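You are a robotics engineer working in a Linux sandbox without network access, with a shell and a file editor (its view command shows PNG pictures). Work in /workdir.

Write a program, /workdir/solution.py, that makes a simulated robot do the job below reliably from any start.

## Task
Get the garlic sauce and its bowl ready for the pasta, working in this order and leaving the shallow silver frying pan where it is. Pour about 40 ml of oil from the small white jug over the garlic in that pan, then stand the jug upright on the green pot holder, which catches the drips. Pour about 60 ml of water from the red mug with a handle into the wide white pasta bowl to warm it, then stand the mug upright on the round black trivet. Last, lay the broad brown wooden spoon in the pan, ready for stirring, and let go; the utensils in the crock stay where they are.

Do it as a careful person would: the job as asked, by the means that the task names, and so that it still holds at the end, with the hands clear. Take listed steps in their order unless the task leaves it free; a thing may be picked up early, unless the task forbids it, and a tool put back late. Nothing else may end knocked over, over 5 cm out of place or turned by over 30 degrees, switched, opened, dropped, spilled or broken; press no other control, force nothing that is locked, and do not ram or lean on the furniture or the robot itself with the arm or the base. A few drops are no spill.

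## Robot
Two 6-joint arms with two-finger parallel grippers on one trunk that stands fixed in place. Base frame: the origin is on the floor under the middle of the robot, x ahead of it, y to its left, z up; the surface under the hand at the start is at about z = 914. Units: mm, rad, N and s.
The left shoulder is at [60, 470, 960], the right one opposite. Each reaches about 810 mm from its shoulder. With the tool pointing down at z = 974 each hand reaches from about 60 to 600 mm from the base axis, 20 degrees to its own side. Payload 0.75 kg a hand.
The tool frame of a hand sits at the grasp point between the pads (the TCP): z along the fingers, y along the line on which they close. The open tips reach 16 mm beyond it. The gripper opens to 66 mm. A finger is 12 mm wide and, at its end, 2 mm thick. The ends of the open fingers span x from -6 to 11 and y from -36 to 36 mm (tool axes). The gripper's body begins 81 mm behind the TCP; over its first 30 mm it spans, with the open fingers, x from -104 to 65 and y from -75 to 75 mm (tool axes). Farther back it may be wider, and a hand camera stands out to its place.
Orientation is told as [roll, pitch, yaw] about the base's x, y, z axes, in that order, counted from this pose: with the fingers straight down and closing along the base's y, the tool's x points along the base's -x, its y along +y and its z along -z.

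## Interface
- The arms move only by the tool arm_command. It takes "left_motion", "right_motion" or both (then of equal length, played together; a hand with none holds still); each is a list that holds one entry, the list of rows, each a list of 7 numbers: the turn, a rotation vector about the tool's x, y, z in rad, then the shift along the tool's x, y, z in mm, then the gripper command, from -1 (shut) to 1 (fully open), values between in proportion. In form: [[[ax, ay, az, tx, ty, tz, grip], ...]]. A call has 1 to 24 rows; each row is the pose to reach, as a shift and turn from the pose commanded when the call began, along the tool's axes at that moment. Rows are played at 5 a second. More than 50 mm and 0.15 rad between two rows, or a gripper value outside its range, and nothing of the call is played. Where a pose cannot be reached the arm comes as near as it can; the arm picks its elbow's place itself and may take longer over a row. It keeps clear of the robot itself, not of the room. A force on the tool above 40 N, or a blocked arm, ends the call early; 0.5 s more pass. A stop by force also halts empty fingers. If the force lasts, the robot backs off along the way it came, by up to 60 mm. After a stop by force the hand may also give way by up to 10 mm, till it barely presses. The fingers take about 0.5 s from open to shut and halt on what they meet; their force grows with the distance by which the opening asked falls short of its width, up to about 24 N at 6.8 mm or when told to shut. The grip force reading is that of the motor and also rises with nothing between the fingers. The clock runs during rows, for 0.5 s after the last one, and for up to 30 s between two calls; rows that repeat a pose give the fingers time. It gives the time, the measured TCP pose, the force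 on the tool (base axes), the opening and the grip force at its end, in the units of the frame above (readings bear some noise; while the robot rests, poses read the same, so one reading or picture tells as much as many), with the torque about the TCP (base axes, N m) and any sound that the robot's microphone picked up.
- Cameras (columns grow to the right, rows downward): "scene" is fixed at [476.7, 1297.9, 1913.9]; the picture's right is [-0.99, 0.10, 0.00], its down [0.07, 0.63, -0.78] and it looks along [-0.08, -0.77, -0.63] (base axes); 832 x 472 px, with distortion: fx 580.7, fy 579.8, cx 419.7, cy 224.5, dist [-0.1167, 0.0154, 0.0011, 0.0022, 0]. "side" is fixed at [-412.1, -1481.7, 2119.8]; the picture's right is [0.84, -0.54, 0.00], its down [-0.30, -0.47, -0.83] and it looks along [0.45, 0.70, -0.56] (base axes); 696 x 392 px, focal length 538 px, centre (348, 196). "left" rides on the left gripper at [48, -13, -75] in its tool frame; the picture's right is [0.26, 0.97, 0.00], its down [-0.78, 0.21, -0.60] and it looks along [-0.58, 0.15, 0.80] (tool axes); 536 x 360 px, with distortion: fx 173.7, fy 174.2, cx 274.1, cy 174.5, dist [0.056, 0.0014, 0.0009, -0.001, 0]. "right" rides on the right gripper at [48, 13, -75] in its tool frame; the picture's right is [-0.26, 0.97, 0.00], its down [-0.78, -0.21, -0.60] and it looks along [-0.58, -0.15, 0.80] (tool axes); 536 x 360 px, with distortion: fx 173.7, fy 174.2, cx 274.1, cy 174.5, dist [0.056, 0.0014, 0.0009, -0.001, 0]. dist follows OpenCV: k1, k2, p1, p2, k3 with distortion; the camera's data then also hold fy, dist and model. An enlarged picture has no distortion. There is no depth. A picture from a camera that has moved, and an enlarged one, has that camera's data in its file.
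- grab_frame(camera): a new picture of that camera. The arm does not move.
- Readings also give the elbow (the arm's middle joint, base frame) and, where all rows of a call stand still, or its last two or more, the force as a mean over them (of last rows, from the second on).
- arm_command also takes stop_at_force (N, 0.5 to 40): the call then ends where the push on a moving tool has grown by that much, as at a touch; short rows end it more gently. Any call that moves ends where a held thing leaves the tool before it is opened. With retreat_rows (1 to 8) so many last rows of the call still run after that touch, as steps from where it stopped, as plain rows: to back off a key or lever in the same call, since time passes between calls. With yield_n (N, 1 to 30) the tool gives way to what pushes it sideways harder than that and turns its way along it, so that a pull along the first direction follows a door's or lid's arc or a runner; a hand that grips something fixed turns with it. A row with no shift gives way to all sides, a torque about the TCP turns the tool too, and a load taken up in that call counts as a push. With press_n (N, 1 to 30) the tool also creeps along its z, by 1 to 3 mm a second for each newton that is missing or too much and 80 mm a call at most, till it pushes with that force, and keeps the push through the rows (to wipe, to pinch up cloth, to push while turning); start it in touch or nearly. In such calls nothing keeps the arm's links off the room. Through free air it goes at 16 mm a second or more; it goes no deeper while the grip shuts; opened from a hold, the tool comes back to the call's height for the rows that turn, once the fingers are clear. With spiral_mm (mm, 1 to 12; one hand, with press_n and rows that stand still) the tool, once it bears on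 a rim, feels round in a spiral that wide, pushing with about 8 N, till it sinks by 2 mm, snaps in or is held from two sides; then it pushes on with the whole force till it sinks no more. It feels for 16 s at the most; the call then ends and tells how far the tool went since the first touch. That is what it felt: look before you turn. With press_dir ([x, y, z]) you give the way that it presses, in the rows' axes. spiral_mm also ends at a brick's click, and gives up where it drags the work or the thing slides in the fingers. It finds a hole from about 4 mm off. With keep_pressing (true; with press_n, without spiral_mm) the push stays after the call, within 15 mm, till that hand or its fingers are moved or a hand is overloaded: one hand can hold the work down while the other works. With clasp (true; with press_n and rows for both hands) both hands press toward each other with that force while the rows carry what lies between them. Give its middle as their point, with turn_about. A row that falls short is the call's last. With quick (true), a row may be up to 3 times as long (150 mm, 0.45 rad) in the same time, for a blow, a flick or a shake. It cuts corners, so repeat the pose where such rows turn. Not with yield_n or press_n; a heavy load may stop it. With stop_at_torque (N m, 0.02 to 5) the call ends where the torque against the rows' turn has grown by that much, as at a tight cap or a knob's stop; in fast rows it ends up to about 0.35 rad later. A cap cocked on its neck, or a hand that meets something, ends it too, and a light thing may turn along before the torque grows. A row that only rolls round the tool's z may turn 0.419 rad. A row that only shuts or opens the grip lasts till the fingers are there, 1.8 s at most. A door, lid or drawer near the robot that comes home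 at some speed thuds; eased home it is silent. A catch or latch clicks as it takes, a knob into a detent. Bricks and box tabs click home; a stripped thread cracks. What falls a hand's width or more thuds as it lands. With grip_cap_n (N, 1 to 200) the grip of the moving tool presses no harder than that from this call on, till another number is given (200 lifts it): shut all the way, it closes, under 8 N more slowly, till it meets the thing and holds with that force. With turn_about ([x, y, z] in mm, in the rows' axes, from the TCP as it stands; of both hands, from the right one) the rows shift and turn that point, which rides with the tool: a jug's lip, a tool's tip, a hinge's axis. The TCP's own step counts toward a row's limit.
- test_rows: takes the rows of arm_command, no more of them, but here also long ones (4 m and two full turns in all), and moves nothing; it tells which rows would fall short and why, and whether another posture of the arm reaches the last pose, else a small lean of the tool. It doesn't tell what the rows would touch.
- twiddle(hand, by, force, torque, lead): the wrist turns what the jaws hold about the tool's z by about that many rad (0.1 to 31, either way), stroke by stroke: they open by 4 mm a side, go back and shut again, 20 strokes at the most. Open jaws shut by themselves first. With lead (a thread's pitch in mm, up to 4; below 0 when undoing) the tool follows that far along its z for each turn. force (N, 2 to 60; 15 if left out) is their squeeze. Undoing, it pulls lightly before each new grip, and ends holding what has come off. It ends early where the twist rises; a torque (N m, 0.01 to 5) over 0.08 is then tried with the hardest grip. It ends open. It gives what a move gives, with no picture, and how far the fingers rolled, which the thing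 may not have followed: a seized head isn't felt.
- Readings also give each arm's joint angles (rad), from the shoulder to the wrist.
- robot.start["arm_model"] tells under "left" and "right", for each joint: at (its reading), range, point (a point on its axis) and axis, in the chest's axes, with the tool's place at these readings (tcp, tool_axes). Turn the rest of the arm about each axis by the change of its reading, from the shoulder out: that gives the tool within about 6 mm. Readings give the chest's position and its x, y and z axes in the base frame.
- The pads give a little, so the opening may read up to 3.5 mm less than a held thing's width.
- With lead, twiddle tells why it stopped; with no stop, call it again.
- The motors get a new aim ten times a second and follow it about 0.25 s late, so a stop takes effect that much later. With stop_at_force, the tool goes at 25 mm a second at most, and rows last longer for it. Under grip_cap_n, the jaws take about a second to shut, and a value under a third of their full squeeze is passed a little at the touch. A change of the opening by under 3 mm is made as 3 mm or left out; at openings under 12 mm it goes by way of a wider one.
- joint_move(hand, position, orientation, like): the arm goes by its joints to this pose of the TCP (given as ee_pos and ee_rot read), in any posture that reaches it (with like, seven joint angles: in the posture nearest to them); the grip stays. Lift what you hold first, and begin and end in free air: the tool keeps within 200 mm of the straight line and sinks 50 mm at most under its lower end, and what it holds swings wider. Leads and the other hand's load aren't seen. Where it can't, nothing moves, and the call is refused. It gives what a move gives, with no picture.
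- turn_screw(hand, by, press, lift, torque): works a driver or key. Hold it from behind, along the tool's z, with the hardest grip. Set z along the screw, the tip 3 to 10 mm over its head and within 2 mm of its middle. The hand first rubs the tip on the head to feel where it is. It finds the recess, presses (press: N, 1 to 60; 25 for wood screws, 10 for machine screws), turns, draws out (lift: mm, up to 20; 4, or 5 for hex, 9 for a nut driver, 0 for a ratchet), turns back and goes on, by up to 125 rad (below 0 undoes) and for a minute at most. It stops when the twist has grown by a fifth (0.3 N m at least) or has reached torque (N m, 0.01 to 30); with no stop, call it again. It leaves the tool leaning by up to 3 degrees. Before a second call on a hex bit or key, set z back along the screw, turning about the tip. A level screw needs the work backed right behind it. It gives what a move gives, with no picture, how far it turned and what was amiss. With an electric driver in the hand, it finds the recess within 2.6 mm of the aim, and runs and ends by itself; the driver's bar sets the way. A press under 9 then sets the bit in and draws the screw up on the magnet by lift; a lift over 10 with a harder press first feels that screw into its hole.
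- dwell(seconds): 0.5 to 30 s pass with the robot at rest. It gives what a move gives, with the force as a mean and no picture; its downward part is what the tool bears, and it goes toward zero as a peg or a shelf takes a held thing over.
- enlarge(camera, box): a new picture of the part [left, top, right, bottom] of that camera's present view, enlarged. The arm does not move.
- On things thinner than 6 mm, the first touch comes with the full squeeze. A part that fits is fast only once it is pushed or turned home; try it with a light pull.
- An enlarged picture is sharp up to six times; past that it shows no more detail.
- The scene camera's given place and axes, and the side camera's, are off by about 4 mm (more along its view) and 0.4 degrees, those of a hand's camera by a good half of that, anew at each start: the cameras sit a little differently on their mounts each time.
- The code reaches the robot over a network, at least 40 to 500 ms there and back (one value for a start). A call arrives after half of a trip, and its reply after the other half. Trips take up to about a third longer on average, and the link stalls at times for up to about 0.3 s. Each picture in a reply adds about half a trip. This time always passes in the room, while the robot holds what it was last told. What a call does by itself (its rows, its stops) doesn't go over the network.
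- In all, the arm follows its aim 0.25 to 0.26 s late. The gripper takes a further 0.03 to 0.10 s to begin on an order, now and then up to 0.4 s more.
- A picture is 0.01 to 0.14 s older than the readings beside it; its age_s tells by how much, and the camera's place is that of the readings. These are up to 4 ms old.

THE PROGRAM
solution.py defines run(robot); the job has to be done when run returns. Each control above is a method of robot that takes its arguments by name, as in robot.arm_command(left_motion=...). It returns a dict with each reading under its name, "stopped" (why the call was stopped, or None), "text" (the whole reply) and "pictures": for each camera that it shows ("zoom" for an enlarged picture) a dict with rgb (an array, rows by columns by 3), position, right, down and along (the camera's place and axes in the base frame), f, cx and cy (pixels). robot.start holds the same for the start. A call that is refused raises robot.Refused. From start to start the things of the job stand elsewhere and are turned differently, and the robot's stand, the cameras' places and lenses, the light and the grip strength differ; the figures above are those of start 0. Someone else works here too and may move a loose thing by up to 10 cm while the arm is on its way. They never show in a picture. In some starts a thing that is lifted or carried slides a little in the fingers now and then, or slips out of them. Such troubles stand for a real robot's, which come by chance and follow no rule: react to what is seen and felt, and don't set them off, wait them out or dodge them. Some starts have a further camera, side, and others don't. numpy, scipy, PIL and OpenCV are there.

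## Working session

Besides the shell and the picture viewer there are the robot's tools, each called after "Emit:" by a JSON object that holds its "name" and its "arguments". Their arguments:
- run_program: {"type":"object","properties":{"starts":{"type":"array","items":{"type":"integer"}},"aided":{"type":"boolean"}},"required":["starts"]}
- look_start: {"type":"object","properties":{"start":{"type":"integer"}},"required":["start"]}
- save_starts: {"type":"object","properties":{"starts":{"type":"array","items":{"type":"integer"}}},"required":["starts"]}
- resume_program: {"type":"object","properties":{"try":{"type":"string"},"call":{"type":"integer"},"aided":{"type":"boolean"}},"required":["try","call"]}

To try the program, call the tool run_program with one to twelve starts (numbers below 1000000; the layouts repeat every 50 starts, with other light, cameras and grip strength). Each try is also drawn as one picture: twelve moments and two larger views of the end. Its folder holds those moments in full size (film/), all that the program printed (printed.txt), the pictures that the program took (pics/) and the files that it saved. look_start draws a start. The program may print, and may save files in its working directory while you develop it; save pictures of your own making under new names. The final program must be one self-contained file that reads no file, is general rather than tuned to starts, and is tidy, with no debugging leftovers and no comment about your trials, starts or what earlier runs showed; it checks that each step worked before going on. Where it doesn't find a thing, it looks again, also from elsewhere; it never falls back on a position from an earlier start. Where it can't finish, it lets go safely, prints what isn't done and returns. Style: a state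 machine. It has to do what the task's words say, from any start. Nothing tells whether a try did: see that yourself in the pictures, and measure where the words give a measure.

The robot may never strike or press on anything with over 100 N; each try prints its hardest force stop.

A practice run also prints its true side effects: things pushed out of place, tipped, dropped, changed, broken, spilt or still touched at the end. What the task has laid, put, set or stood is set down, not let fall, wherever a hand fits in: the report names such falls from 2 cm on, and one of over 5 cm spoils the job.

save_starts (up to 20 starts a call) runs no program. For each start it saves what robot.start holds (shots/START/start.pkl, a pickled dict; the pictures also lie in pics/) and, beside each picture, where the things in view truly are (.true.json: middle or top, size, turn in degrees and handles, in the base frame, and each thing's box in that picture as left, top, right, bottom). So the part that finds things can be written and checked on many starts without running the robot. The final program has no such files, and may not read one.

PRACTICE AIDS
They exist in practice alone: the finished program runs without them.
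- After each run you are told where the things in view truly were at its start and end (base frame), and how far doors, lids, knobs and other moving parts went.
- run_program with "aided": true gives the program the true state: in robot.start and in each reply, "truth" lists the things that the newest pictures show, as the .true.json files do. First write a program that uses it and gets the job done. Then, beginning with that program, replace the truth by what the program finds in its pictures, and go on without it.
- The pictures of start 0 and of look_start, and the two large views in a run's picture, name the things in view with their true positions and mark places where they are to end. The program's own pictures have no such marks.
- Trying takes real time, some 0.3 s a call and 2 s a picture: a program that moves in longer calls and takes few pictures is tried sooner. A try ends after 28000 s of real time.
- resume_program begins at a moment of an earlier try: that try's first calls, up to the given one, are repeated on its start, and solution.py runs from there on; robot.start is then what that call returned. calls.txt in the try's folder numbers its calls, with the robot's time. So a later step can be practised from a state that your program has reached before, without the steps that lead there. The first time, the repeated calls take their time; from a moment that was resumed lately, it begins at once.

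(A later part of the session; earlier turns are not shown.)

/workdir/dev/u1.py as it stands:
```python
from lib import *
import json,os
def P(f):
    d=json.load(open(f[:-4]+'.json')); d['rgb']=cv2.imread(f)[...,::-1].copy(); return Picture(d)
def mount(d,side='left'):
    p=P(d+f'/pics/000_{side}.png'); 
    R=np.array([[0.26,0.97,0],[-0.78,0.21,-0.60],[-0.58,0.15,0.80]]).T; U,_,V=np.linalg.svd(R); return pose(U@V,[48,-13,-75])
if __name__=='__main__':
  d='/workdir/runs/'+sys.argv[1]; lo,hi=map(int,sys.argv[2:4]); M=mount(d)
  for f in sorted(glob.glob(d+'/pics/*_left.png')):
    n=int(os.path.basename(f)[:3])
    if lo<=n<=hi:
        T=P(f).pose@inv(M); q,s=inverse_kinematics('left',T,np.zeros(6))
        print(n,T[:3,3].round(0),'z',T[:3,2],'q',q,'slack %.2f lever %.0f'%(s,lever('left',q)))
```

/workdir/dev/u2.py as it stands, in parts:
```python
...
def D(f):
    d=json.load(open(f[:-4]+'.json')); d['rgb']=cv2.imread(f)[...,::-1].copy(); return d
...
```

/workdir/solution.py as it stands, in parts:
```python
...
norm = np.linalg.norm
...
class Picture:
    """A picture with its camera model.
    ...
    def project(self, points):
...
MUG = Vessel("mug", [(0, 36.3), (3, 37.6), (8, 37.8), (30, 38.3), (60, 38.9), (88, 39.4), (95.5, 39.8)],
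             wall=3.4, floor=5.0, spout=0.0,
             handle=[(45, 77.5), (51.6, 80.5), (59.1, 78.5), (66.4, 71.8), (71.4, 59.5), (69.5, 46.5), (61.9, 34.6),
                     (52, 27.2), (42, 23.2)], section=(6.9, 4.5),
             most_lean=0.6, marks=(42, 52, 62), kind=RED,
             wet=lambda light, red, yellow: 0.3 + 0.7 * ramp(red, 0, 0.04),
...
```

Emit:
{"name": "run_program", "arguments": {"starts": [580,581,540,541,542,543,544,545,546,547]}}

```text
start 580: the program ran to its end; ended at 818 s after 504 calls; force stops 0; side effects: none; picture: runs/072_start580/film.png
truly, at the start (base frame, mm): milk jug middle [460.0, 78.0, 964.0], turned 178.0 degrees; frying pan middle [529.0, -292.0, 978.0], turned -118.0 degrees; pot holder middle [510.0, 230.0, 920.0], turned -90.0 degrees; mug middle [656.0, 61.0, 961.0], turned -80.0 degrees; pasta bowl middle [538.0, 500.0, 936.0], turned -170.0 degrees; trivet middle [710.0, 230.0, 923.0], turned -90.0 degrees; wooden spoon middle [688.0, -595.0, 943.0], turned -90.0 degrees; back left burner knob middle [403.0, -115.0, 838.0], turned to 0.0 degrees (shut 0.0, open 165.0); front left burner knob middle [403.0, -215.0, 838.0], turned to 0.0 degrees (shut 0.0, open 165.0); burner grate middle [572.0, -200.0, 922.0], turned -90.0 degrees
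truly, at the end (base frame, mm): milk jug middle [516.0, 280.0, 973.0], turned 75.0 degrees; frying pan middle [529.0, -292.0, 978.0], turned -118.0 degrees; pot holder middle [511.0, 228.0, 920.0], turned -90.0 degrees; mug middle [701.0, 241.0, 979.0], turned 0.0 degrees; pasta bowl middle [538.0, 500.0, 936.0], turned -170.0 degrees; trivet middle [710.0, 230.0, 923.0], turned -90.0 degrees; wooden spoon middle [615.0, -140.0, 972.0], turned 59.0 degrees
truly, parts that move: back left burner knob turns from 0 (shut) to 165 (open) degrees: 0 at the start, 0 to 0 on the way, 0 at the end; front left burner knob turns from 0 (shut) to 165 (open) degrees: 0 at the start, 0 to 0 on the way, 0 at the end; front right burner knob turns from 0 (shut) to 165 (open) degrees: 0 at the start, 0 to 0 on the way, 0 at the end; oven knob turns from 0 (shut) to 265 (open) degrees: 0 at the start, 0 to 0 on the way, 0 at the end; back right burner knob turns from 0 (shut) to 165 (open) degrees: 0 at the start, 0 to 0 on the way, 0 at the end; top drawer slides from 0 (shut) to 575 (open) mm: 0 at the start, 0 to 0 on the way, 0 at the end; second drawer slides from 0 (shut) to 575 (open) mm: 0 at the start, 0 to 0 on the way, 0 at the end
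About 38 ml of oil were poured into the pan.
TAKE: the left arm stopped in row 12 (left hand): the held thing left the tool; the commanded pose is now the measured one
About 59 ml of water were poured into the bowl.

start 581: the program ran to its end; ended at 358 s after 325 calls; force stops 0; side effects: none; picture: runs/072_start581/film.png
truly, at the start (base frame, mm): milk jug middle [342.0, 213.0, 964.0], turned 31.0 degrees; frying pan middle [379.0, -142.0, 978.0], turned -118.0 degrees; pot holder middle [360.0, 380.0, 920.0], turned -90.0 degrees; mug middle [520.0, 213.0, 961.0], turned -32.0 degrees; pasta bowl middle [345.0, 715.0, 936.0], turned -10.0 degrees; trivet middle [560.0, 380.0, 923.0], turned -90.0 degrees; wooden spoon middle [538.0, -444.0, 943.0], turned -90.0 degrees; burner grate middle [422.0, -488.0, 922.0], turned -90.0 degrees; front right burner knob middle [253.0, -469.0, 838.0], turned to 0.0 degrees (shut 0.0, open 165.0); back right burner knob middle [253.0, -569.0, 838.0], turned to 0.0 degrees (shut 0.0, open 165.0); stock pot lid middle [649.0, -488.0, 1094.0], turned 0.0 degrees; stock pot middle [649.0, -488.0, 1003.0], turned 0.0 degrees; burner grate middle [646.0, -488.0, 922.0], turned 90.0 degrees; burner grate middle [422.0, -50.0, 922.0], turned -90.0 degrees
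truly, at the end (base frame, mm): milk jug middle [369.0, 380.0, 975.0], turned 15.0 degrees; frying pan middle [379.0, -142.0, 978.0], turned -118.0 degrees; pot holder middle [360.0, 379.0, 920.0], turned -90.0 degrees; mug middle [559.0, 362.0, 979.0], turned -105.0 degrees; pasta bowl middle [345.0, 715.0, 936.0], turned -10.0 degrees; trivet middle [560.0, 380.0, 923.0], turned -90.0 degrees; wooden spoon middle [399.0, 17.0, 972.0], turned 105.0 degrees
truly, parts that move: front right burner knob turns from 0 (shut) to 165 (open) degrees: 0 at the start, 0 to 0 on the way, 0 at the end; back right burner knob turns from 0 (shut) to 165 (open) degrees: 0 at the start, 0 to 0 on the way, 0 at the end; back left burner knob turns from 0 (shut) to 165 (open) degrees: 0 at the start, 0 to 0 on the way, 0 at the end; front left burner knob turns from 0 (shut) to 165 (open) degrees: 0 at the start, 0 to 0 on the way, 0 at the end; oven knob turns from 0 (shut) to 265 (open) degrees: 0 at the start, 0 to 0 on the way, 0 at the end
About 39 ml of oil were poured into the pan.
About 61 ml of water were poured into the bowl.

start 540: the program ran to its end; ended at 666 s after 448 calls; force stops 0; side effects: none; picture: runs/072_start540/film.png
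truly, at the start (base frame, mm): milk jug middle [404.0, 150.0, 964.0], turned -24.0 degrees; frying pan middle [479.0, -192.0, 978.0], turned -118.0 degrees; pot holder middle [427.0, 337.0, 920.0], turned -174.0 degrees; mug middle [588.0, 163.0, 961.0], turned 177.0 degrees; pasta bowl middle [448.0, 593.0, 936.0], turned 1.0 degrees; trivet middle [660.0, 330.0, 923.0], turned -90.0 degrees; wooden spoon middle [638.0, -494.0, 943.0], turned -90.0 degrees; burner grate middle [522.0, -538.0, 922.0], turned -90.0 degrees; front right burner knob middle [353.0, -519.0, 838.0], turned to 0.0 degrees (shut 0.0, open 165.0); back right burner knob middle [353.0, -619.0, 838.0], turned to 0.0 degrees (shut 0.0, open 165.0); oven knob middle [353.0, -317.0, 838.0], turned to 0.0 degrees (shut 0.0, open 265.0); back left burner knob middle [353.0, -15.0, 838.0], turned to 0.0 degrees (shut 0.0, open 165.0)
truly, at the end (base frame, mm): milk jug middle [417.0, 357.0, 974.0], turned 90.0 degrees; frying pan middle [479.0, -192.0, 978.0], turned -118.0 degrees; pot holder middle [427.0, 335.0, 920.0], turned -174.0 degrees; mug middle [595.0, 363.0, 979.0], turned 150.0 degrees; pasta bowl middle [448.0, 593.0, 936.0], turned 1.0 degrees; trivet middle [660.0, 330.0, 923.0], turned -90.0 degrees; wooden spoon middle [555.0, -41.0, 971.0], turned 61.0 degrees
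truly, parts that move: front right burner knob turns from 0 (shut) to 165 (open) degrees: 0 at the start, 0 to 0 on the way, 0 at the end; back right burner knob turns from 0 (shut) to 165 (open) degrees: 0 at the start, 0 to 0 on the way, 0 at the end; oven knob turns from 0 (shut) to 265 (open) degrees: 0 at the start, 0 to 0 on the way, 0 at the end; back left burner knob turns from 0 (shut) to 165 (open) degrees: 0 at the start, 0 to 0 on the way, 0 at the end; front left burner knob turns from 0 (shut) to 165 (open) degrees: 0 at the start, 0 to 0 on the way, 0 at the end; top drawer slides from 0 (shut) to 575 (open) mm: 0 at the start, 0 to 0 on the way, 0 at the end; second drawer slides from 0 (shut) to 575 (open) mm: 0 at the start, 0 to 0 on the way, 0 at the end
About 38 ml of oil were poured into the pan.
About 67 ml of water were poured into the bowl.

start 541: the program ran to its end; ended at 367 s after 324 calls; force stops 0; side effects: none; picture: runs/072_start541/film.png
truly, at the start (base frame, mm): milk jug middle [350.0, 182.0, 964.0], turned -90.0 degrees; frying pan middle [379.0, -142.0, 978.0], turned -118.0 degrees; pot holder middle [360.0, 380.0, 920.0], turned -90.0 degrees; mug middle [474.0, 229.0, 961.0], turned -5.0 degrees; pasta bowl middle [377.0, 672.0, 936.0], turned 162.0 degrees; trivet middle [560.0, 380.0, 923.0], turned -90.0 degrees; wooden spoon middle [538.0, -444.0, 943.0], turned -90.0 degrees; burner grate middle [422.0, -488.0, 922.0], turned -90.0 degrees; front right burner knob middle [253.0, -469.0, 838.0], turned to 0.0 degrees (shut 0.0, open 165.0); back right burner knob middle [253.0, -569.0, 838.0], turned to 0.0 degrees (shut 0.0, open 165.0); stock pot lid middle [649.0, -488.0, 1094.0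], turned 0.0 degrees; oven knob middle [253.0, -267.0, 838.0], turned to 0.0 degrees (shut 0.0, open 265.0); stock pot middle [649.0, -488.0, 1003.0], turned 0.0 degrees; burner grate middle [646.0, -488.0, 922.0], turned 90.0 degrees; back left burner knob middle [253.0, 35.0, 838.0], turned to 0.0 degrees (shut 0.0, open 165.0)
truly, at the end (base frame, mm): milk jug middle [361.0, 361.0, 975.0], turned -45.0 degrees; frying pan middle [379.0, -142.0, 978.0], turned -118.0 degrees; pot holder middle [360.0, 380.0, 920.0], turned -90.0 degrees; mug middle [545.0, 357.0, 979.0], turned -106.0 degrees; pasta bowl middle [377.0, 672.0, 936.0], turned 162.0 degrees; trivet middle [560.0, 380.0, 923.0], turned -90.0 degrees; wooden spoon middle [404.0, 17.0, 972.0], turned 105.0 degrees; back right burner knob middle [253.0, -569.0, 838.0], turned to 0.0 degrees (shut 0.0, open 165.0); front right burner knob middle [253.0, -469.0, 838.0], turned to 0.0 degrees (shut 0.0, open 165.0)
truly, parts that move: front right burner knob turns from 0 (shut) to 165 (open) degrees: 0 at the start, 0 to 0 on the way, 0 at the end; back right burner knob turns from 0 (shut) to 165 (open) degrees: 0 at the start, 0 to 0 on the way, 0 at the end; oven knob turns from 0 (shut) to 265 (open) degrees: 0 at the start, 0 to 0 on the way, 0 at the end; back left burner knob turns from 0 (shut) to 165 (open) degrees: 0 at the start, 0 to 0 on the way, 0 at the end; front left burner knob turns from 0 (shut) to 165 (open) degrees: 0 at the start, 0 to 0 on the way, 0 at the end; top drawer slides from 0 (shut) to 575 (open) mm: 0 at the start, 0 to 0 on the way, 0 at the end; second drawer slides from 0 (shut) to 575 (open) mm: 0 at the start, 0 to 0 on the way, 0 at the end
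About 40 ml of oil were poured into the pan.
About 56 ml of water were poured into the bowl.

start 542: the program ran to its end; ended at 392 s after 340 calls; force stops 0; side effects: none; picture: runs/072_start542/film.png
truly, at the start (base frame, mm): milk jug middle [364.0, 139.0, 964.0], turned 174.0 degrees; frying pan middle [429.0, -192.0, 978.0], turned -118.0 degrees; pot holder middle [410.0, 330.0, 920.0], turned -90.0 degrees; mug middle [550.0, 157.0, 961.0], turned 108.0 degrees; pasta bowl middle [440.0, 550.0, 936.0], turned -90.0 degrees; trivet middle [610.0, 330.0, 923.0], turned -90.0 degrees; wooden spoon middle [588.0, -494.0, 943.0], turned -90.0 degrees; burner grate middle [472.0, -538.0, 922.0], turned -90.0 degrees; front right burner knob middle [303.0, -519.0, 838.0], turned to 0.0 degrees (shut 0.0, open 165.0); back right burner knob middle [303.0, -619.0, 838.0], turned to 0.0 degrees (shut 0.0, open 165.0); oven knob middle [303.0, -317.0, 838.0], turned to 0.0 degrees (shut 0.0, open 265.0); back left burner knob middle [303.0, -15.0, 838.0], turned to 0.0 degrees (shut 0.0, open 165.0); stock pot lid middle [699.0, -538.0, 1094.0], turned 0.0 degrees; burner grate middle [472.0, -100.0, 922.0], turned -90.0 degrees; front left burner knob middle [303.0, -115.0, 838.0], turned to 0.0 degrees (shut 0.0, open 165.0); stock pot middle [699.0, -538.0, 1003.0], turned 0.0 degrees
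truly, at the end (base frame, mm): milk jug middle [415.0, 316.0, 975.0], turned -45.0 degrees; frying pan middle [429.0, -192.0, 978.0], turned -118.0 degrees; pot holder middle [411.0, 329.0, 920.0], turned -90.0 degrees; mug middle [608.0, 343.0, 979.0], turned 119.0 degrees; pasta bowl middle [440.0, 550.0, 936.0], turned -90.0 degrees; trivet middle [610.0, 330.0, 923.0], turned -90.0 degrees; wooden spoon middle [480.0, -38.0, 971.0], turned 90.0 degrees; back right burner knob middle [303.0, -619.0, 838.0], turned to 0.0 degrees (shut 0.0, open 165.0); front right burner knob middle [303.0, -519.0, 838.0], turned to 0.0 degrees (shut 0.0, open 165.0)
truly, parts that move: front right burner knob turns from 0 (shut) to 165 (open) degrees: 0 at the start, 0 to 0 on the way, 0 at the end; back right burner knob turns from 0 (shut) to 165 (open) degrees: 0 at the start, 0 to 0 on the way, 0 at the end; oven knob turns from 0 (shut) to 265 (open) degrees: 0 at the start, 0 to 0 on the way, 0 at the end; back left burner knob turns from 0 (shut) to 165 (open) degrees: 0 at the start, 0 to 0 on the way, 0 at the end; front left burner knob turns from 0 (shut) to 165 (open) degrees: 0 at the start, 0 to 0 on the way, 0 at the end; hood light knob turns from 0 (shut) to 90 (open) degrees: 90 at the start, 90 to 90 on the way, 90 at the end; top drawer slides from 0 (shut) to 575 (open) mm: 0 at the start, 0 to 0 on the way, 0 at the end; second drawer slides from 0 (shut) to 575 (open) mm: 0 at the start, 0 to 0 on the way, 0 at the end
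About 44 ml of oil were poured into the pan.
About 59 ml of water were poured into the bowl.

start 543: the program ran to its end; ended at 841 s after 465 calls; force stops 0; side effects: none; picture: runs/072_start543/film.png
truly, at the start (base frame, mm): milk jug middle [461.0, 156.0, 964.0], turned 75.0 degrees; frying pan middle [479.0, -192.0, 978.0], turned -118.0 degrees; pot holder middle [460.0, 330.0, 920.0], turned -90.0 degrees; mug middle [608.0, 164.0, 961.0], turned -86.0 degrees; pasta bowl middle [500.0, 597.0, 936.0], turned -89.0 degrees; trivet middle [660.0, 330.0, 923.0], turned -90.0 degrees; wooden spoon middle [638.0, -494.0, 943.0], turned -90.0 degrees; burner grate middle [522.0, -538.0, 922.0], turned -90.0 degrees; front right burner knob middle [353.0, -519.0, 838.0], turned to 0.0 degrees (shut 0.0, open 165.0); back right burner knob middle [353.0, -619.0, 838.0], turned to 0.0 degrees (shut 0.0, open 165.0); oven knob middle [353.0, -317.0, 838.0], turned to 0.0 degrees (shut 0.0, open 265.0); back left burner knob middle [353.0, -15.0, 838.0], turned to 0.0 degrees (shut 0.0, open 165.0)
truly, at the end (base frame, mm): milk jug middle [448.0, 353.0, 974.0], turned 91.0 degrees; frying pan middle [479.0, -192.0, 978.0], turned -118.0 degrees; pot holder middle [460.0, 329.0, 920.0], turned -90.0 degrees; mug middle [682.0, 334.0, 979.0], turned -15.0 degrees; pasta bowl middle [500.0, 597.0, 936.0], turned -89.0 degrees; trivet middle [660.0, 330.0, 923.0], turned -90.0 degrees; wooden spoon middle [553.0, -29.0, 973.0], turned 60.0 degrees
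truly, parts that move: front right burner knob turns from 0 (shut) to 165 (open) degrees: 0 at the start, 0 to 0 on the way, 0 at the end; back right burner knob turns from 0 (shut) to 165 (open) degrees: 0 at the start, 0 to 0 on the way, 0 at the end; oven knob turns from 0 (shut) to 265 (open) degrees: 0 at the start, 0 to 0 on the way, 0 at the end; back left burner knob turns from 0 (shut) to 165 (open) degrees: 0 at the start, 0 to 0 on the way, 0 at the end; front left burner knob turns from 0 (shut) to 165 (open) degrees: 0 at the start, 0 to 0 on the way, 0 at the end; top drawer slides from 0 (shut) to 575 (open) mm: 0 at the start, 0 to 0 on the way, 0 at the end; second drawer slides from 0 (shut) to 575 (open) mm: 0 at the start, 0 to 0 on the way, 0 at the end
About 38 ml of oil were poured into the pan.
About 59 ml of water were poured into the bowl.

start 544: the program ran to its end; ended at 416 s after 531 calls; force stops 0; side effects: mug tipped; spilled 58 ml or g; something was spilt; picture: runs/072_start544/film.png
truly, at the start (base frame, mm): milk jug middle [350.0, 132.0, 964.0], turned -90.0 degrees; frying pan middle [379.0, -192.0, 978.0], turned -118.0 degrees; pot holder middle [360.0, 330.0, 920.0], turned -90.0 degrees; mug middle [528.0, 158.0, 961.0], turned -31.0 degrees; pasta bowl middle [390.0, 550.0, 936.0], turned -90.0 degrees; trivet middle [560.0, 330.0, 923.0], turned -90.0 degrees; wooden spoon middle [538.0, -494.0, 943.0], turned -90.0 degrees; burner grate middle [422.0, -538.0, 922.0], turned -90.0 degrees; front right burner knob middle [253.0, -519.0, 838.0], turned to 0.0 degrees (shut 0.0, open 165.0); back right burner knob middle [253.0, -619.0, 838.0], turned to 0.0 degrees (shut 0.0, open 165.0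); oven knob middle [253.0, -317.0, 838.0], turned to 0.0 degrees (shut 0.0, open 265.0); stock pot lid middle [649.0, -538.0, 1094.0], turned 0.0 degrees; stock pot middle [649.0, -538.0, 1003.0], turned 0.0 degrees; back left burner knob middle [253.0, -15.0, 838.0], turned to 0.0 degrees (shut 0.0, open 165.0); burner grate middle [422.0, -100.0, 922.0], turned -90.0 degrees; burner grate middle [646.0, -538.0, 922.0], turned 90.0 degrees
truly, at the end (base frame, mm): milk jug middle [358.0, 309.0, 975.0], turned -60.0 degrees; frying pan middle [379.0, -192.0, 978.0], turned -118.0 degrees; pot holder middle [360.0, 330.0, 920.0], turned -90.0 degrees; mug middle [524.0, 225.0, 955.0], turned -4.0 degrees; pasta bowl middle [390.0, 550.0, 936.0], turned -90.0 degrees; trivet middle [561.0, 332.0, 923.0], turned -90.0 degrees; wooden spoon middle [538.0, -494.0, 943.0], turned -90.0 degrees; back right burner knob middle [253.0, -619.0, 838.0], turned to 0.0 degrees (shut 0.0, open 165.0); front right burner knob middle [253.0, -519.0, 838.0], turned to 0.0 degrees (shut 0.0, open 165.0)
truly, parts that move: front right burner knob turns from 0 (shut) to 165 (open) degrees: 0 at the start, 0 to 0 on the way, 0 at the end; back right burner knob turns from 0 (shut) to 165 (open) degrees: 0 at the start, 0 to 0 on the way, 0 at the end; oven knob turns from 0 (shut) to 265 (open) degrees: 0 at the start, 0 to 0 on the way, 0 at the end; back left burner knob turns from 0 (shut) to 165 (open) degrees: 0 at the start, 0 to 0 on the way, 0 at the end; front left burner knob turns from 0 (shut) to 165 (open) degrees: 0 at the start, 0 to 0 on the way, 0 at the end; top drawer slides from 0 (shut) to 575 (open) mm: 0 at the start, 0 to 0 on the way, 0 at the end; second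 drawer slides from 0 (shut) to 575 (open) mm: 0 at the start, 0 to 0 on the way, 0 at the end
About 40 ml of oil were poured into the pan.
CARRY: the left arm stopped in row 8 (left hand): the held thing left the tool; the commanded pose is now the measured one
SURVEY: the mug was not found
SURVEY: the mug was not found
SURVEY: the mug was not found
Not done: about 0 ml of water, not 60, are in the bowl.
Not done: the mug is not known to rest on the trivet.
Not done: the spoon is not known to rest on the pan.

start 545: the program ran to its end; ended at 421 s after 304 calls; force stops 0; side effects: none; picture: runs/072_start545/film.png
truly, at the start (base frame, mm): milk jug middle [353.0, 153.0, 964.0], turned 178.0 degrees; frying pan middle [429.0, -192.0, 978.0], turned -118.0 degrees; pot holder middle [410.0, 330.0, 920.0], turned -90.0 degrees; mug middle [596.0, 178.0, 961.0], turned 172.0 degrees; pasta bowl middle [432.0, 609.0, 936.0], turned -88.0 degrees; trivet middle [610.0, 330.0, 923.0], turned -90.0 degrees; wooden spoon middle [588.0, -494.0, 943.0], turned -90.0 degrees; burner grate middle [472.0, -538.0, 922.0], turned -90.0 degrees; front right burner knob middle [303.0, -519.0, 838.0], turned to 0.0 degrees (shut 0.0, open 165.0); oven knob middle [303.0, -317.0, 838.0], turned to 0.0 degrees (shut 0.0, open 265.0); back right burner knob middle [303.0, -619.0, 838.0], turned to 0.0 degrees (shut 0.0, open 165.0); back left burner knob middle [303.0, -15.0, 838.0], turned to 0.0 degrees (shut 0.0, open 165.0); stock pot lid middle [699.0, -538.0, 1094.0], turned 0.0 degrees; burner grate middle [472.0, -100.0, 922.0], turned -90.0 degrees; stock pot middle [699.0, -538.0, 1003.0], turned 0.0 degrees
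truly, at the end (base frame, mm): milk jug middle [402.0, 307.0, 975.0], turned -59.0 degrees; frying pan middle [429.0, -192.0, 978.0], turned -118.0 degrees; pot holder middle [410.0, 329.0, 920.0], turned -90.0 degrees; mug middle [588.0, 312.0, 979.0], turned -135.0 degrees; pasta bowl middle [432.0, 609.0, 936.0], turned -88.0 degrees; trivet middle [610.0, 330.0, 923.0], turned -90.0 degrees; wooden spoon middle [455.0, -43.0, 971.0], turned 104.0 degrees; back right burner knob middle [303.0, -619.0, 838.0], turned to 0.0 degrees (shut 0.0, open 165.0); front right burner knob middle [303.0, -519.0, 838.0], turned to 0.0 degrees (shut 0.0, open 165.0)
truly, parts that move: front right burner knob turns from 0 (shut) to 165 (open) degrees: 0 at the start, 0 to 0 on the way, 0 at the end; oven knob turns from 0 (shut) to 265 (open) degrees: 0 at the start, 0 to 0 on the way, 0 at the end; back right burner knob turns from 0 (shut) to 165 (open) degrees: 0 at the start, 0 to 0 on the way, 0 at the end; back left burner knob turns from 0 (shut) to 165 (open) degrees: 0 at the start, 0 to 0 on the way, 0 at the end; front left burner knob turns from 0 (shut) to 165 (open) degrees: 0 at the start, 0 to 0 on the way, 0 at the end; top drawer slides from 0 (shut) to 575 (open) mm: 0 at the start, 0 to 0 on the way, 0 at the end; second drawer slides from 0 (shut) to 575 (open) mm: 0 at the start, 0 to 0 on the way, 0 at the end
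About 39 ml of oil were poured into the pan.
About 59 ml of water were poured into the bowl.

start 546: the program ran to its end; ended at 413 s after 323 calls; force stops 0; side effects: none; picture: runs/072_start546/film.png
truly, at the start (base frame, mm): milk jug middle [407.0, 204.0, 964.0], turned -180.0 degrees; frying pan middle [429.0, -142.0, 978.0], turned -118.0 degrees; pot holder middle [410.0, 380.0, 920.0], turned -90.0 degrees; mug middle [592.0, 221.0, 961.0], turned -1.0 degrees; pasta bowl middle [440.0, 600.0, 936.0], turned -90.0 degrees; trivet middle [610.0, 380.0, 923.0], turned -90.0 degrees; wooden spoon middle [588.0, -444.0, 943.0], turned -90.0 degrees; burner grate middle [472.0, -488.0, 922.0], turned -90.0 degrees; front right burner knob middle [303.0, -469.0, 838.0], turned to 0.0 degrees (shut 0.0, open 165.0); back right burner knob middle [303.0, -569.0, 838.0], turned to 0.0 degrees (shut 0.0, open 165.0); oven knob middle [303.0, -267.0, 838.0], turned to 0.0 degrees (shut 0.0, open 265.0); back left burner knob middle [303.0, 35.0, 838.0], turned to 0.0 degrees (shut 0.0, open 165.0); stock pot lid middle [699.0, -488.0, 1094.0], turned 0.0 degrees; burner grate middle [472.0, -50.0, 922.0], turned -90.0 degrees; stock pot middle [699.0, -488.0, 1003.0], turned 0.0 degrees
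truly, at the end (base frame, mm): milk jug middle [418.0, 383.0, 974.0], turned 15.0 degrees; frying pan middle [429.0, -142.0, 978.0], turned -118.0 degrees; pot holder middle [410.0, 379.0, 920.0], turned -90.0 degrees; mug middle [627.0, 387.0, 979.0], turned 30.0 degrees; pasta bowl middle [440.0, 600.0, 936.0], turned -90.0 degrees; trivet middle [610.0, 380.0, 923.0], turned -90.0 degrees; wooden spoon middle [507.0, 7.0, 971.0], turned 61.0 degrees
truly, parts that move: front right burner knob turns from 0 (shut) to 165 (open) degrees: 0 at the start, 0 to 0 on the way, 0 at the end; back right burner knob turns from 0 (shut) to 165 (open) degrees: 0 at the start, 0 to 0 on the way, 0 at the end; oven knob turns from 0 (shut) to 265 (open) degrees: 0 at the start, 0 to 0 on the way, 0 at the end; back left burner knob turns from 0 (shut) to 165 (open) degrees: 0 at the start, 0 to 0 on the way, 0 at the end; hood light knob turns from 0 (shut) to 90 (open) degrees: 90 at the start, 90 to 90 on the way, 90 at the end; front left burner knob turns from 0 (shut) to 165 (open) degrees: 0 at the start, 0 to 0 on the way, 0 at the end; top drawer slides from 0 (shut) to 575 (open) mm: 0 at the start, 0 to 0 on the way, 0 at the end; second drawer slides from 0 (shut) to 575 (open) mm: 0 at the start, 0 to 0 on the way, 0 at the end
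About 40 ml of oil were poured into the pan.
About 59 ml of water were poured into the bowl.

start 547: the program ran to its end; ended at 601 s after 353 calls; force stops 0; side effects: none; picture: runs/072_start547/film.png
truly, at the start (base frame, mm): milk jug middle [409.0, 156.0, 964.0], turned -112.0 degrees; frying pan middle [429.0, -192.0, 978.0], turned -118.0 degrees; pot holder middle [410.0, 330.0, 920.0], turned -90.0 degrees; mug middle [547.0, 170.0, 961.0], turned -172.0 degrees; pasta bowl middle [422.0, 621.0, 936.0], turned -103.0 degrees; trivet middle [610.0, 330.0, 923.0], turned -90.0 degrees; wooden spoon middle [588.0, -494.0, 943.0], turned -90.0 degrees; burner grate middle [472.0, -538.0, 922.0], turned -90.0 degrees; front right burner knob middle [303.0, -519.0, 838.0], turned to 0.0 degrees (shut 0.0, open 165.0); back right burner knob middle [303.0, -619.0, 838.0], turned to 0.0 degrees (shut 0.0, open 165.0); oven knob middle [303.0, -317.0, 838.0], turned to 0.0 degrees (shut 0.0, open 265.0); stock pot lid middle [699.0, -538.0, 1094.0], turned 0.0 degrees; back left burner knob middle [303.0, -15.0, 838.0], turned to 0.0 degrees (shut 0.0, open 165.0); stock pot middle [699.0, -538.0, 1003.0], turned 0.0 degrees
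truly, at the end (base frame, mm): milk jug middle [413.0, 320.0, 975.0], turned -45.0 degrees; frying pan middle [429.0, -192.0, 978.0], turned -118.0 degrees; pot holder middle [410.0, 329.0, 920.0], turned -90.0 degrees; mug middle [594.0, 325.0, 979.0], turned -149.0 degrees; pasta bowl middle [422.0, 621.0, 936.0], turned -103.0 degrees; trivet middle [610.0, 330.0, 923.0], turned -90.0 degrees; wooden spoon middle [478.0, -26.0, 973.0], turned 90.0 degrees
truly, parts that move: front right burner knob turns from 0 (shut) to 165 (open) degrees: 0 at the start, 0 to 0 on the way, 0 at the end; back right burner knob turns from 0 (shut) to 165 (open) degrees: 0 at the start, 0 to 0 on the way, 0 at the end; oven knob turns from 0 (shut) to 265 (open) degrees: 0 at the start, 0 to 0 on the way, 0 at the end; back left burner knob turns from 0 (shut) to 165 (open) degrees: 0 at the start, 0 to 0 on the way, 0 at the end; front left burner knob turns from 0 (shut) to 165 (open) degrees: 0 at the start, 0 to 0 on the way, 0 at the end
About 39 ml of oil were poured into the pan.
About 58 ml of water were poured into the bowl.
```

```bash
cd /workdir/dev; cat t108.py; ls ../runs/072_start544/pics | grep png | awk -F_ '$1>150 && $1<260' | tr '\n' ' '; python3 u1.py 072_start544 150 230 | cut -c1-130; sed -n '168,200p' ../runs/072_start544/calls.txt | tr '\n' ';'
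```

```text
from t99 import *
import json,re
def P(f):
    d=json.load(open(f[:-4]+'.json')); d['rgb']=cv2.imread(f)[...,::-1].copy(); return Picture(d)
B={40:(448,593),41:(377,672),42:(440,550),43:(500,597),44:(390,550),45:(432,609),46:(440,600),47:(422,621),48:(443,566),49:(382,676)}
ims=[]
for s,c in B.items():
    d=f'/workdir/runs/064_start{s}'
    p=P(sorted(glob.glob(d+'/pics/*scene.png'))[-1])
    F=bowl(p,c); r,h,dd,sc=disc(p,F)
    print(s,'disc r %.1f h %.0f s %.2f'%(r,h,sc),re.findall(r'About (\d+)',open(d+'/printed.txt').read()))
    u=p.project(np.array([(x,y,930.) for x in (270,720) for y in (-260,c[1]+130)])); a,b=np.clip([u.min(0)-[0,15],u.max(0)],0,p.size).astype(int)
    ims.append(label(cv2.resize(p.rgb[a[1]:b[1],a[0]:b[0]],(320,440),interpolation=cv2.INTER_CUBIC),str(s)))
save('a.png',grid(ims,5))
151_zoom.png 153_left.png 154_zoom.png 155_zoom.png 158_left.png 159_zoom.png 160_zoom.png 161_scene.png 162_side.png 163_left.png 172_left.png 173_zoom.png 174_zoom.png 177_zoom.png 181_scene.png 182_side.png 185_zoom.png 192_zoom.png 198_zoom.png 200_left.png 201_zoom.png 202_zoom.png 204_left.png 205_zoom.png 206_zoom.png 211_scene.png 212_side.png 213_zoom.png 214_zoom.png 215_zoom.png 216_zoom.png 217_zoom.png 218_zoom.png 219_zoom.png 220_zoom.png 225_left.png 226_scene.png 227_side.png 228_zoom.png 229_zoom.png 230_zoom.png 231_zoom.png 232_zoom.png 233_zoom.png 234_zoom.png 235_zoom.png 237_left.png 238_scene.png 239_side.png 240_zoom.png 241_zoom.png 242_zoom.png 243_zoom.png 244_zoom.png 245_zoom.png 246_zoom.png 247_zoom.png 248_zoom.png 249_zoom.png 251_left.png 252_scene.png 253_side.png 254_zoom.png 255_zoom.png 256_zoom.png 257_zoom.png 258_zoom.png 259_zoom.png 153 [ 342.   97. 1085.] z [ 0.07 -0.13 -0.99] q [ 0.91  0.29  1.11  0.03  1.6  -0.8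 ] slack 0.55 lever 355
158 [ 373.  317. 1067.] z [ 0.03 -0.15 -0.99] q [ 0.38 -0.09  1.67  0.13  1.49 -1.47] slack 0.66 lever 244
163 [ 373.  317. 1066.] z [ 0.03 -0.16 -0.99] q [ 0.38 -0.1   1.67  0.13  1.48 -1.47] slack 0.66 lever 244
172 [ 374.  315. 1012.] z [ 0.03 -0.16 -0.99] q [ 0.38 -0.08  1.83  0.14  1.3  -1.51] slack 0.85 lever 246
200 [511. 206. 997.] z [ 0.29  0.   -0.96] q [ 0.59  0.41  1.23 -0.17  1.26 -2.49] slack 0.56 lever 394
204 [ 510.  207. 1041.] z [ 0.28 -0.   -0.96] q [ 0.59  0.41  1.09 -0.16  1.41 -2.52] slack 0.53 lever 394
225 [ 453.  432. 1205.] z [ 0.45 -0.04 -0.89] q [ 0.1  -0.1   1.26 -0.    1.51 -0.  ] slack 0.63 lever 241
168 186.0 s arm_command;169 187.0 s arm_command;170 188.0 s arm_command;171 188.9 s arm_command;172 189.0 s enlarge;173 191.2 s arm_command;174 191.2 s grab_frame;175 191.5 s enlarge;176 191.6 s enlarge;177 194.5 s arm_command;178 194.5 s grab_frame;179 194.8 s enlarge;180 194.9 s enlarge;181 198.5 s arm_command;182 200.5 s joint_move;183 202.4 s joint_move;184 202.5 s grab_frame;185 202.6 s grab_frame;186 205.4 s enlarge;187 206.0 s enlarge;188 206.5 s enlarge;189 207.1 s enlarge;190 207.6 s enlarge;191 208.2 s enlarge;192 208.7 s enlarge;193 209.3 s enlarge;194 211.5 s joint_move;195 213.1 s joint_move;196 215.5 s arm_command;197 215.6 s grab_frame;198 215.7 s grab_frame;199 215.8 s grab_frame;200 216.4 s enlarge;
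```

View /workdir/runs/072_start544/film.png

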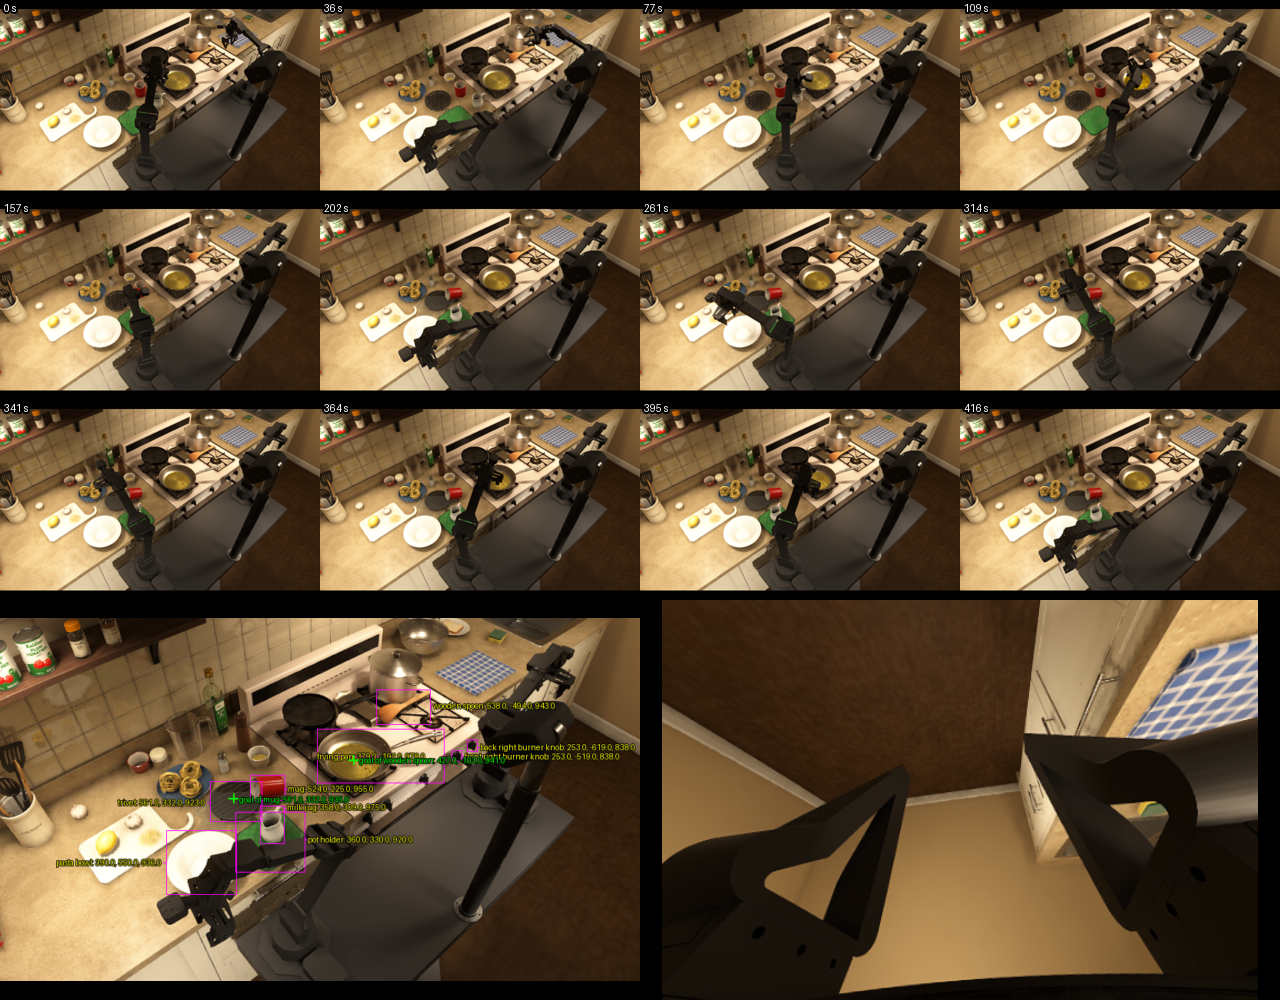

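```bash
cd /workdir/dev; python3 - <<'E'
import cv2,numpy as np,glob
d='/workdir/runs/072_start544/pics/'
ns=['198_zoom','200_left','201_zoom','202_zoom','204_left','205_zoom','206_zoom','211_scene']
ims=[]
for n in ns:
    im=cv2.imread(d+n+'.png'); im=cv2.resize((255*(im/255.)**.7).astype(np.uint8),(480,360)); cv2.putText(im,n,(5,20),0,0.7,(0,255,0),2); ims.append(im)
cv2.imwrite('/workdir/viz/b.png',np.vstack([np.hstack(ims[i:i+4]) for i in (0,4)]))
E
sed -e 's/^B=.*/B={580:(538,500),581:(345,715),540:(448,593),541:(377,672),542:(440,550),543:(500,597),544:(390,550),545:(432,609),546:(440,600),547:(422,621)}/' -e 's/064_start/072_start/' t108.py > t109.py; python3 t109.py 2>&1 | tail -12
```

```text
580 disc r 55.5 h 13 s 0.03 ['38', '59']
581 disc r 55.6 h 10 s 0.09 ['39', '61']
540 disc r 55.9 h 17 s 0.06 ['38', '67']
541 disc r 55.6 h 12 s 0.08 ['40', '56']
542 disc r 55.6 h 12 s 0.11 ['44', '59']
543 disc r 55.7 h 12 s 0.18 ['38', '59']
544 disc r 53.5 h 9 s 0.00 ['40']
545 disc r 56.0 h 13 s 0.12 ['39', '59']
546 disc r 55.7 h 16 s 0.06 ['40', '59']
547 disc r 55.3 h 12 s 0.14 ['39', '58']
```

View /workdir/viz/b.png

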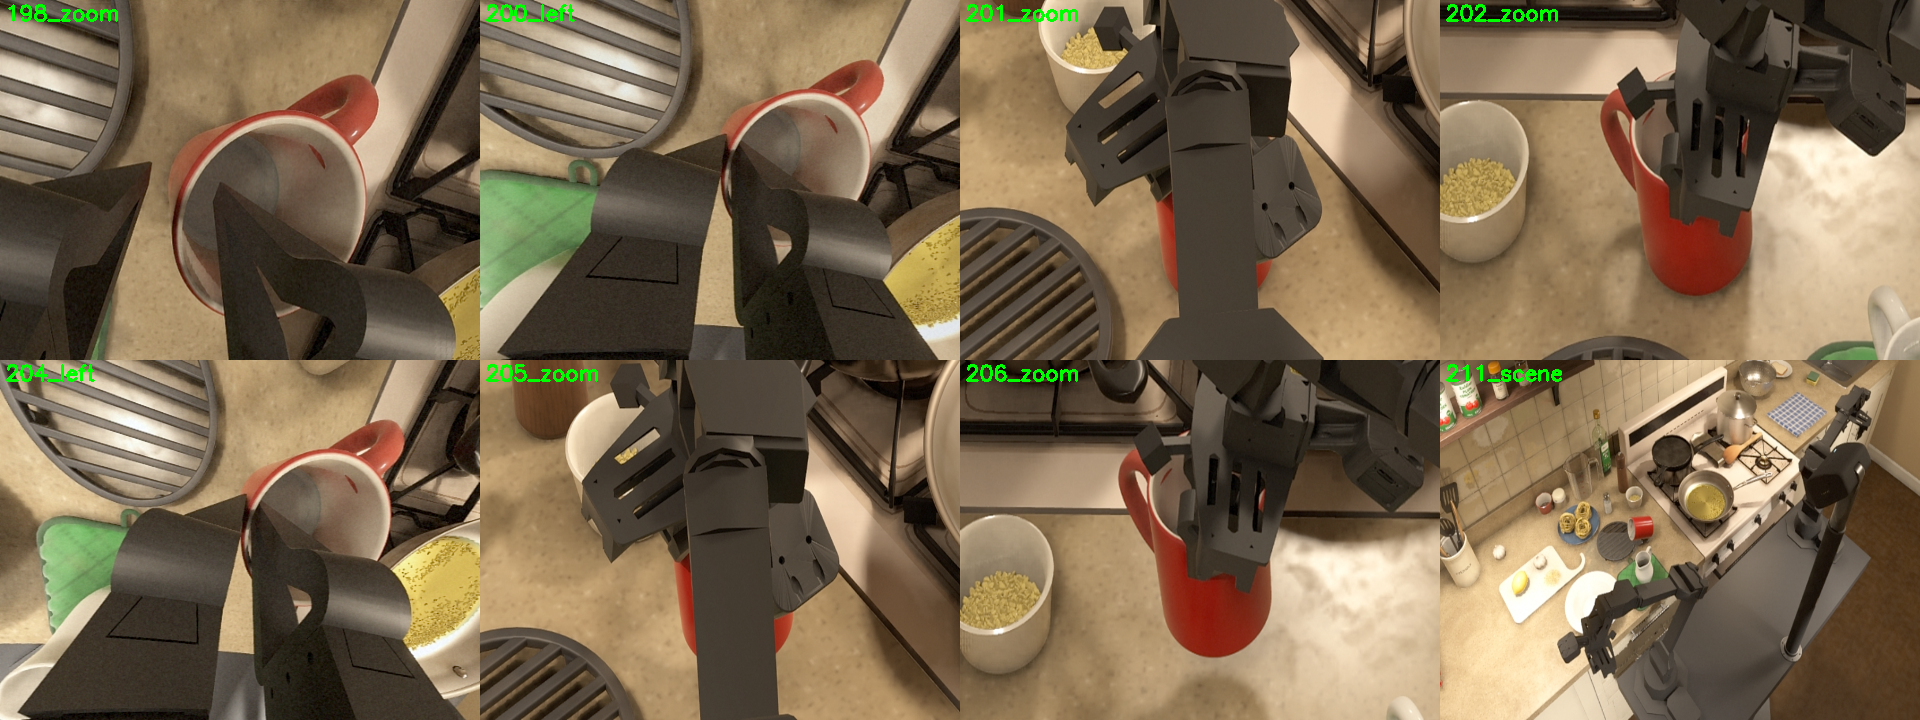

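View /workdir/viz/a.png

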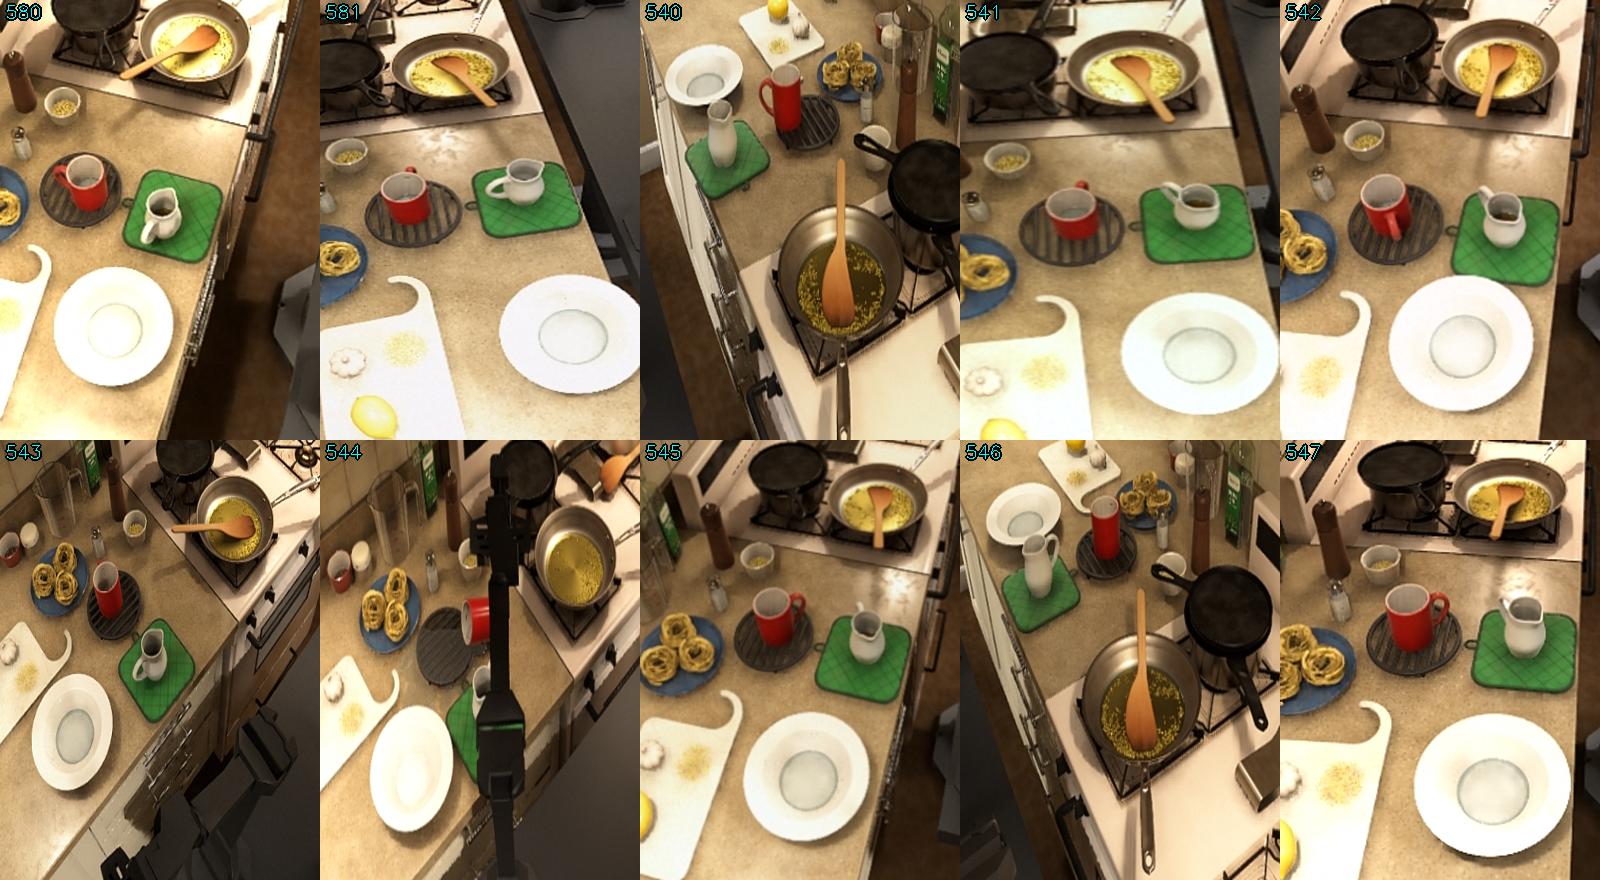

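```bash
cd /workdir/dev; python3 - <<'E'
from u2 import *
d='/workdir/runs/072_start540'
axis=np.array([595,363])-19*np.array([np.cos(np.radians(150)),np.sin(np.radians(150))]); print('mug axis off the trivet middle %.0f mm; foot radius %.0f; trivet radius 90'%(norm(axis-[660,330]),MUG.profile(0)))
fs=sorted(glob.glob(d+'/pics/*_zoom.png')); ims=[]
n=max(int(os.path.basename(f)[:3]) for f in glob.glob(d+'/pics/*_left.png'))
z=[f for f in fs if int(os.path.basename(f)[:3])>n][:3]
for f in z: ims.append(cv2.resize(cv2.imread(f),(420,420)))
p=Picture(D(sorted(glob.glob(d+'/pics/*scene.png'))[-1])); u=p.project(np.array([[640,340,950.]]))[0].astype(int)
ims.append(cv2.resize(p.rgb[max(u[1]-45,0):u[1]+45,u[0]-45:u[0]+45,::-1],(420,420),interpolation=cv2.INTER_CUBIC))
cv2.imwrite('/workdir/viz/a.png',np.hstack(ims))
E
cd /workdir; md5sum solution.py final_072.py runs/072_start547/solution.py; grep -nE "open\(|pickle|json|truth|note\(|np\.load|imread|imwrite|trial [0-9]|start [0-9]|TODO|debug" solution.py; grep -nE "^(import|from) " solution.py; grep -n "print(" solution.py | cut -c1-110
```

```text
mug axis off the trivet middle 54 mm; foot radius 36; trivet radius 90
bbff3be61d75a14c5b831e46b122d25e  solution.py
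bbff3be61d75a14c5b831e46b122d25e  final_072.py
bbff3be61d75a14c5b831e46b122d25e  runs/072_start547/solution.py
5:from collections import Counter, namedtuple
6:from contextlib import suppress
7:from copy import copy
8:from dataclasses import dataclass
9:from enum import Enum, auto
10:from functools import cache, cached_property, partial
11:from itertools import groupby, islice, product
13:import cv2
14:import numpy as np
15:from scipy.interpolate import CubicSpline, PchipInterpolator
16:from scipy.optimize import least_squares
17:from scipy.spatial.transform import Rotation
1950:                print(f"{state.name}: {trouble}")
1960:                print(f"Not done: about {dose.given:.0f} ml of {dose.liquid}, not {dose.amount}, are in t
1962:                print(f"Not done: the {job.thing.name} is not known to rest on the {job.goal.name}.")
2076:            print(f"Not measured: the {dose.liquid} is poured as from a usual filling.")
2080:        print(f"About {dose.given:.0f} ml of {dose.liquid} were poured into the {dose.target.name}.")
```

View /workdir/viz/a.png

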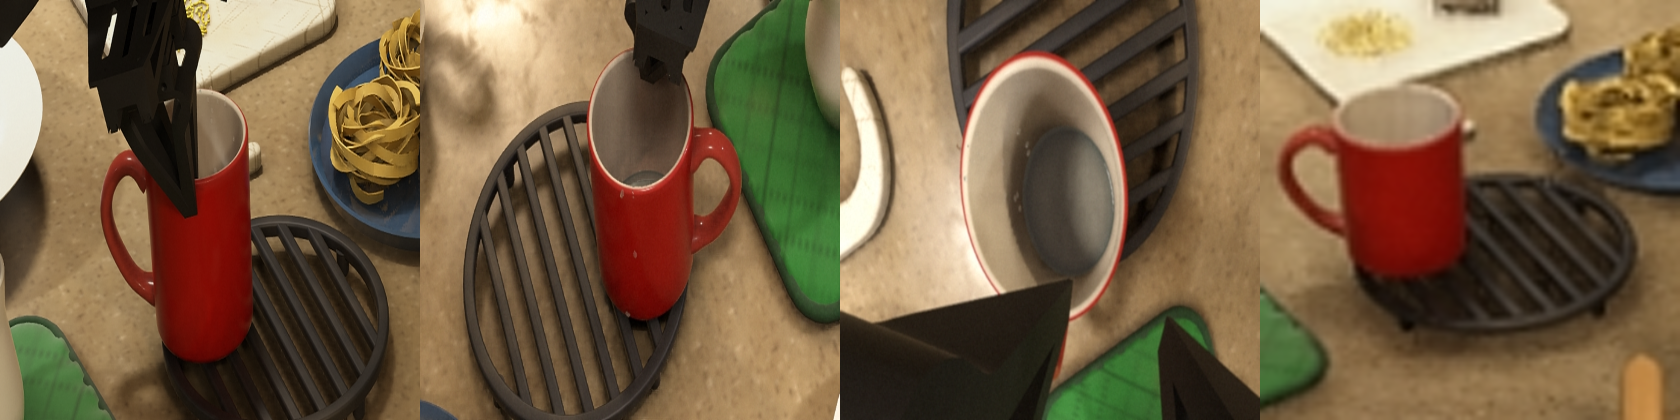

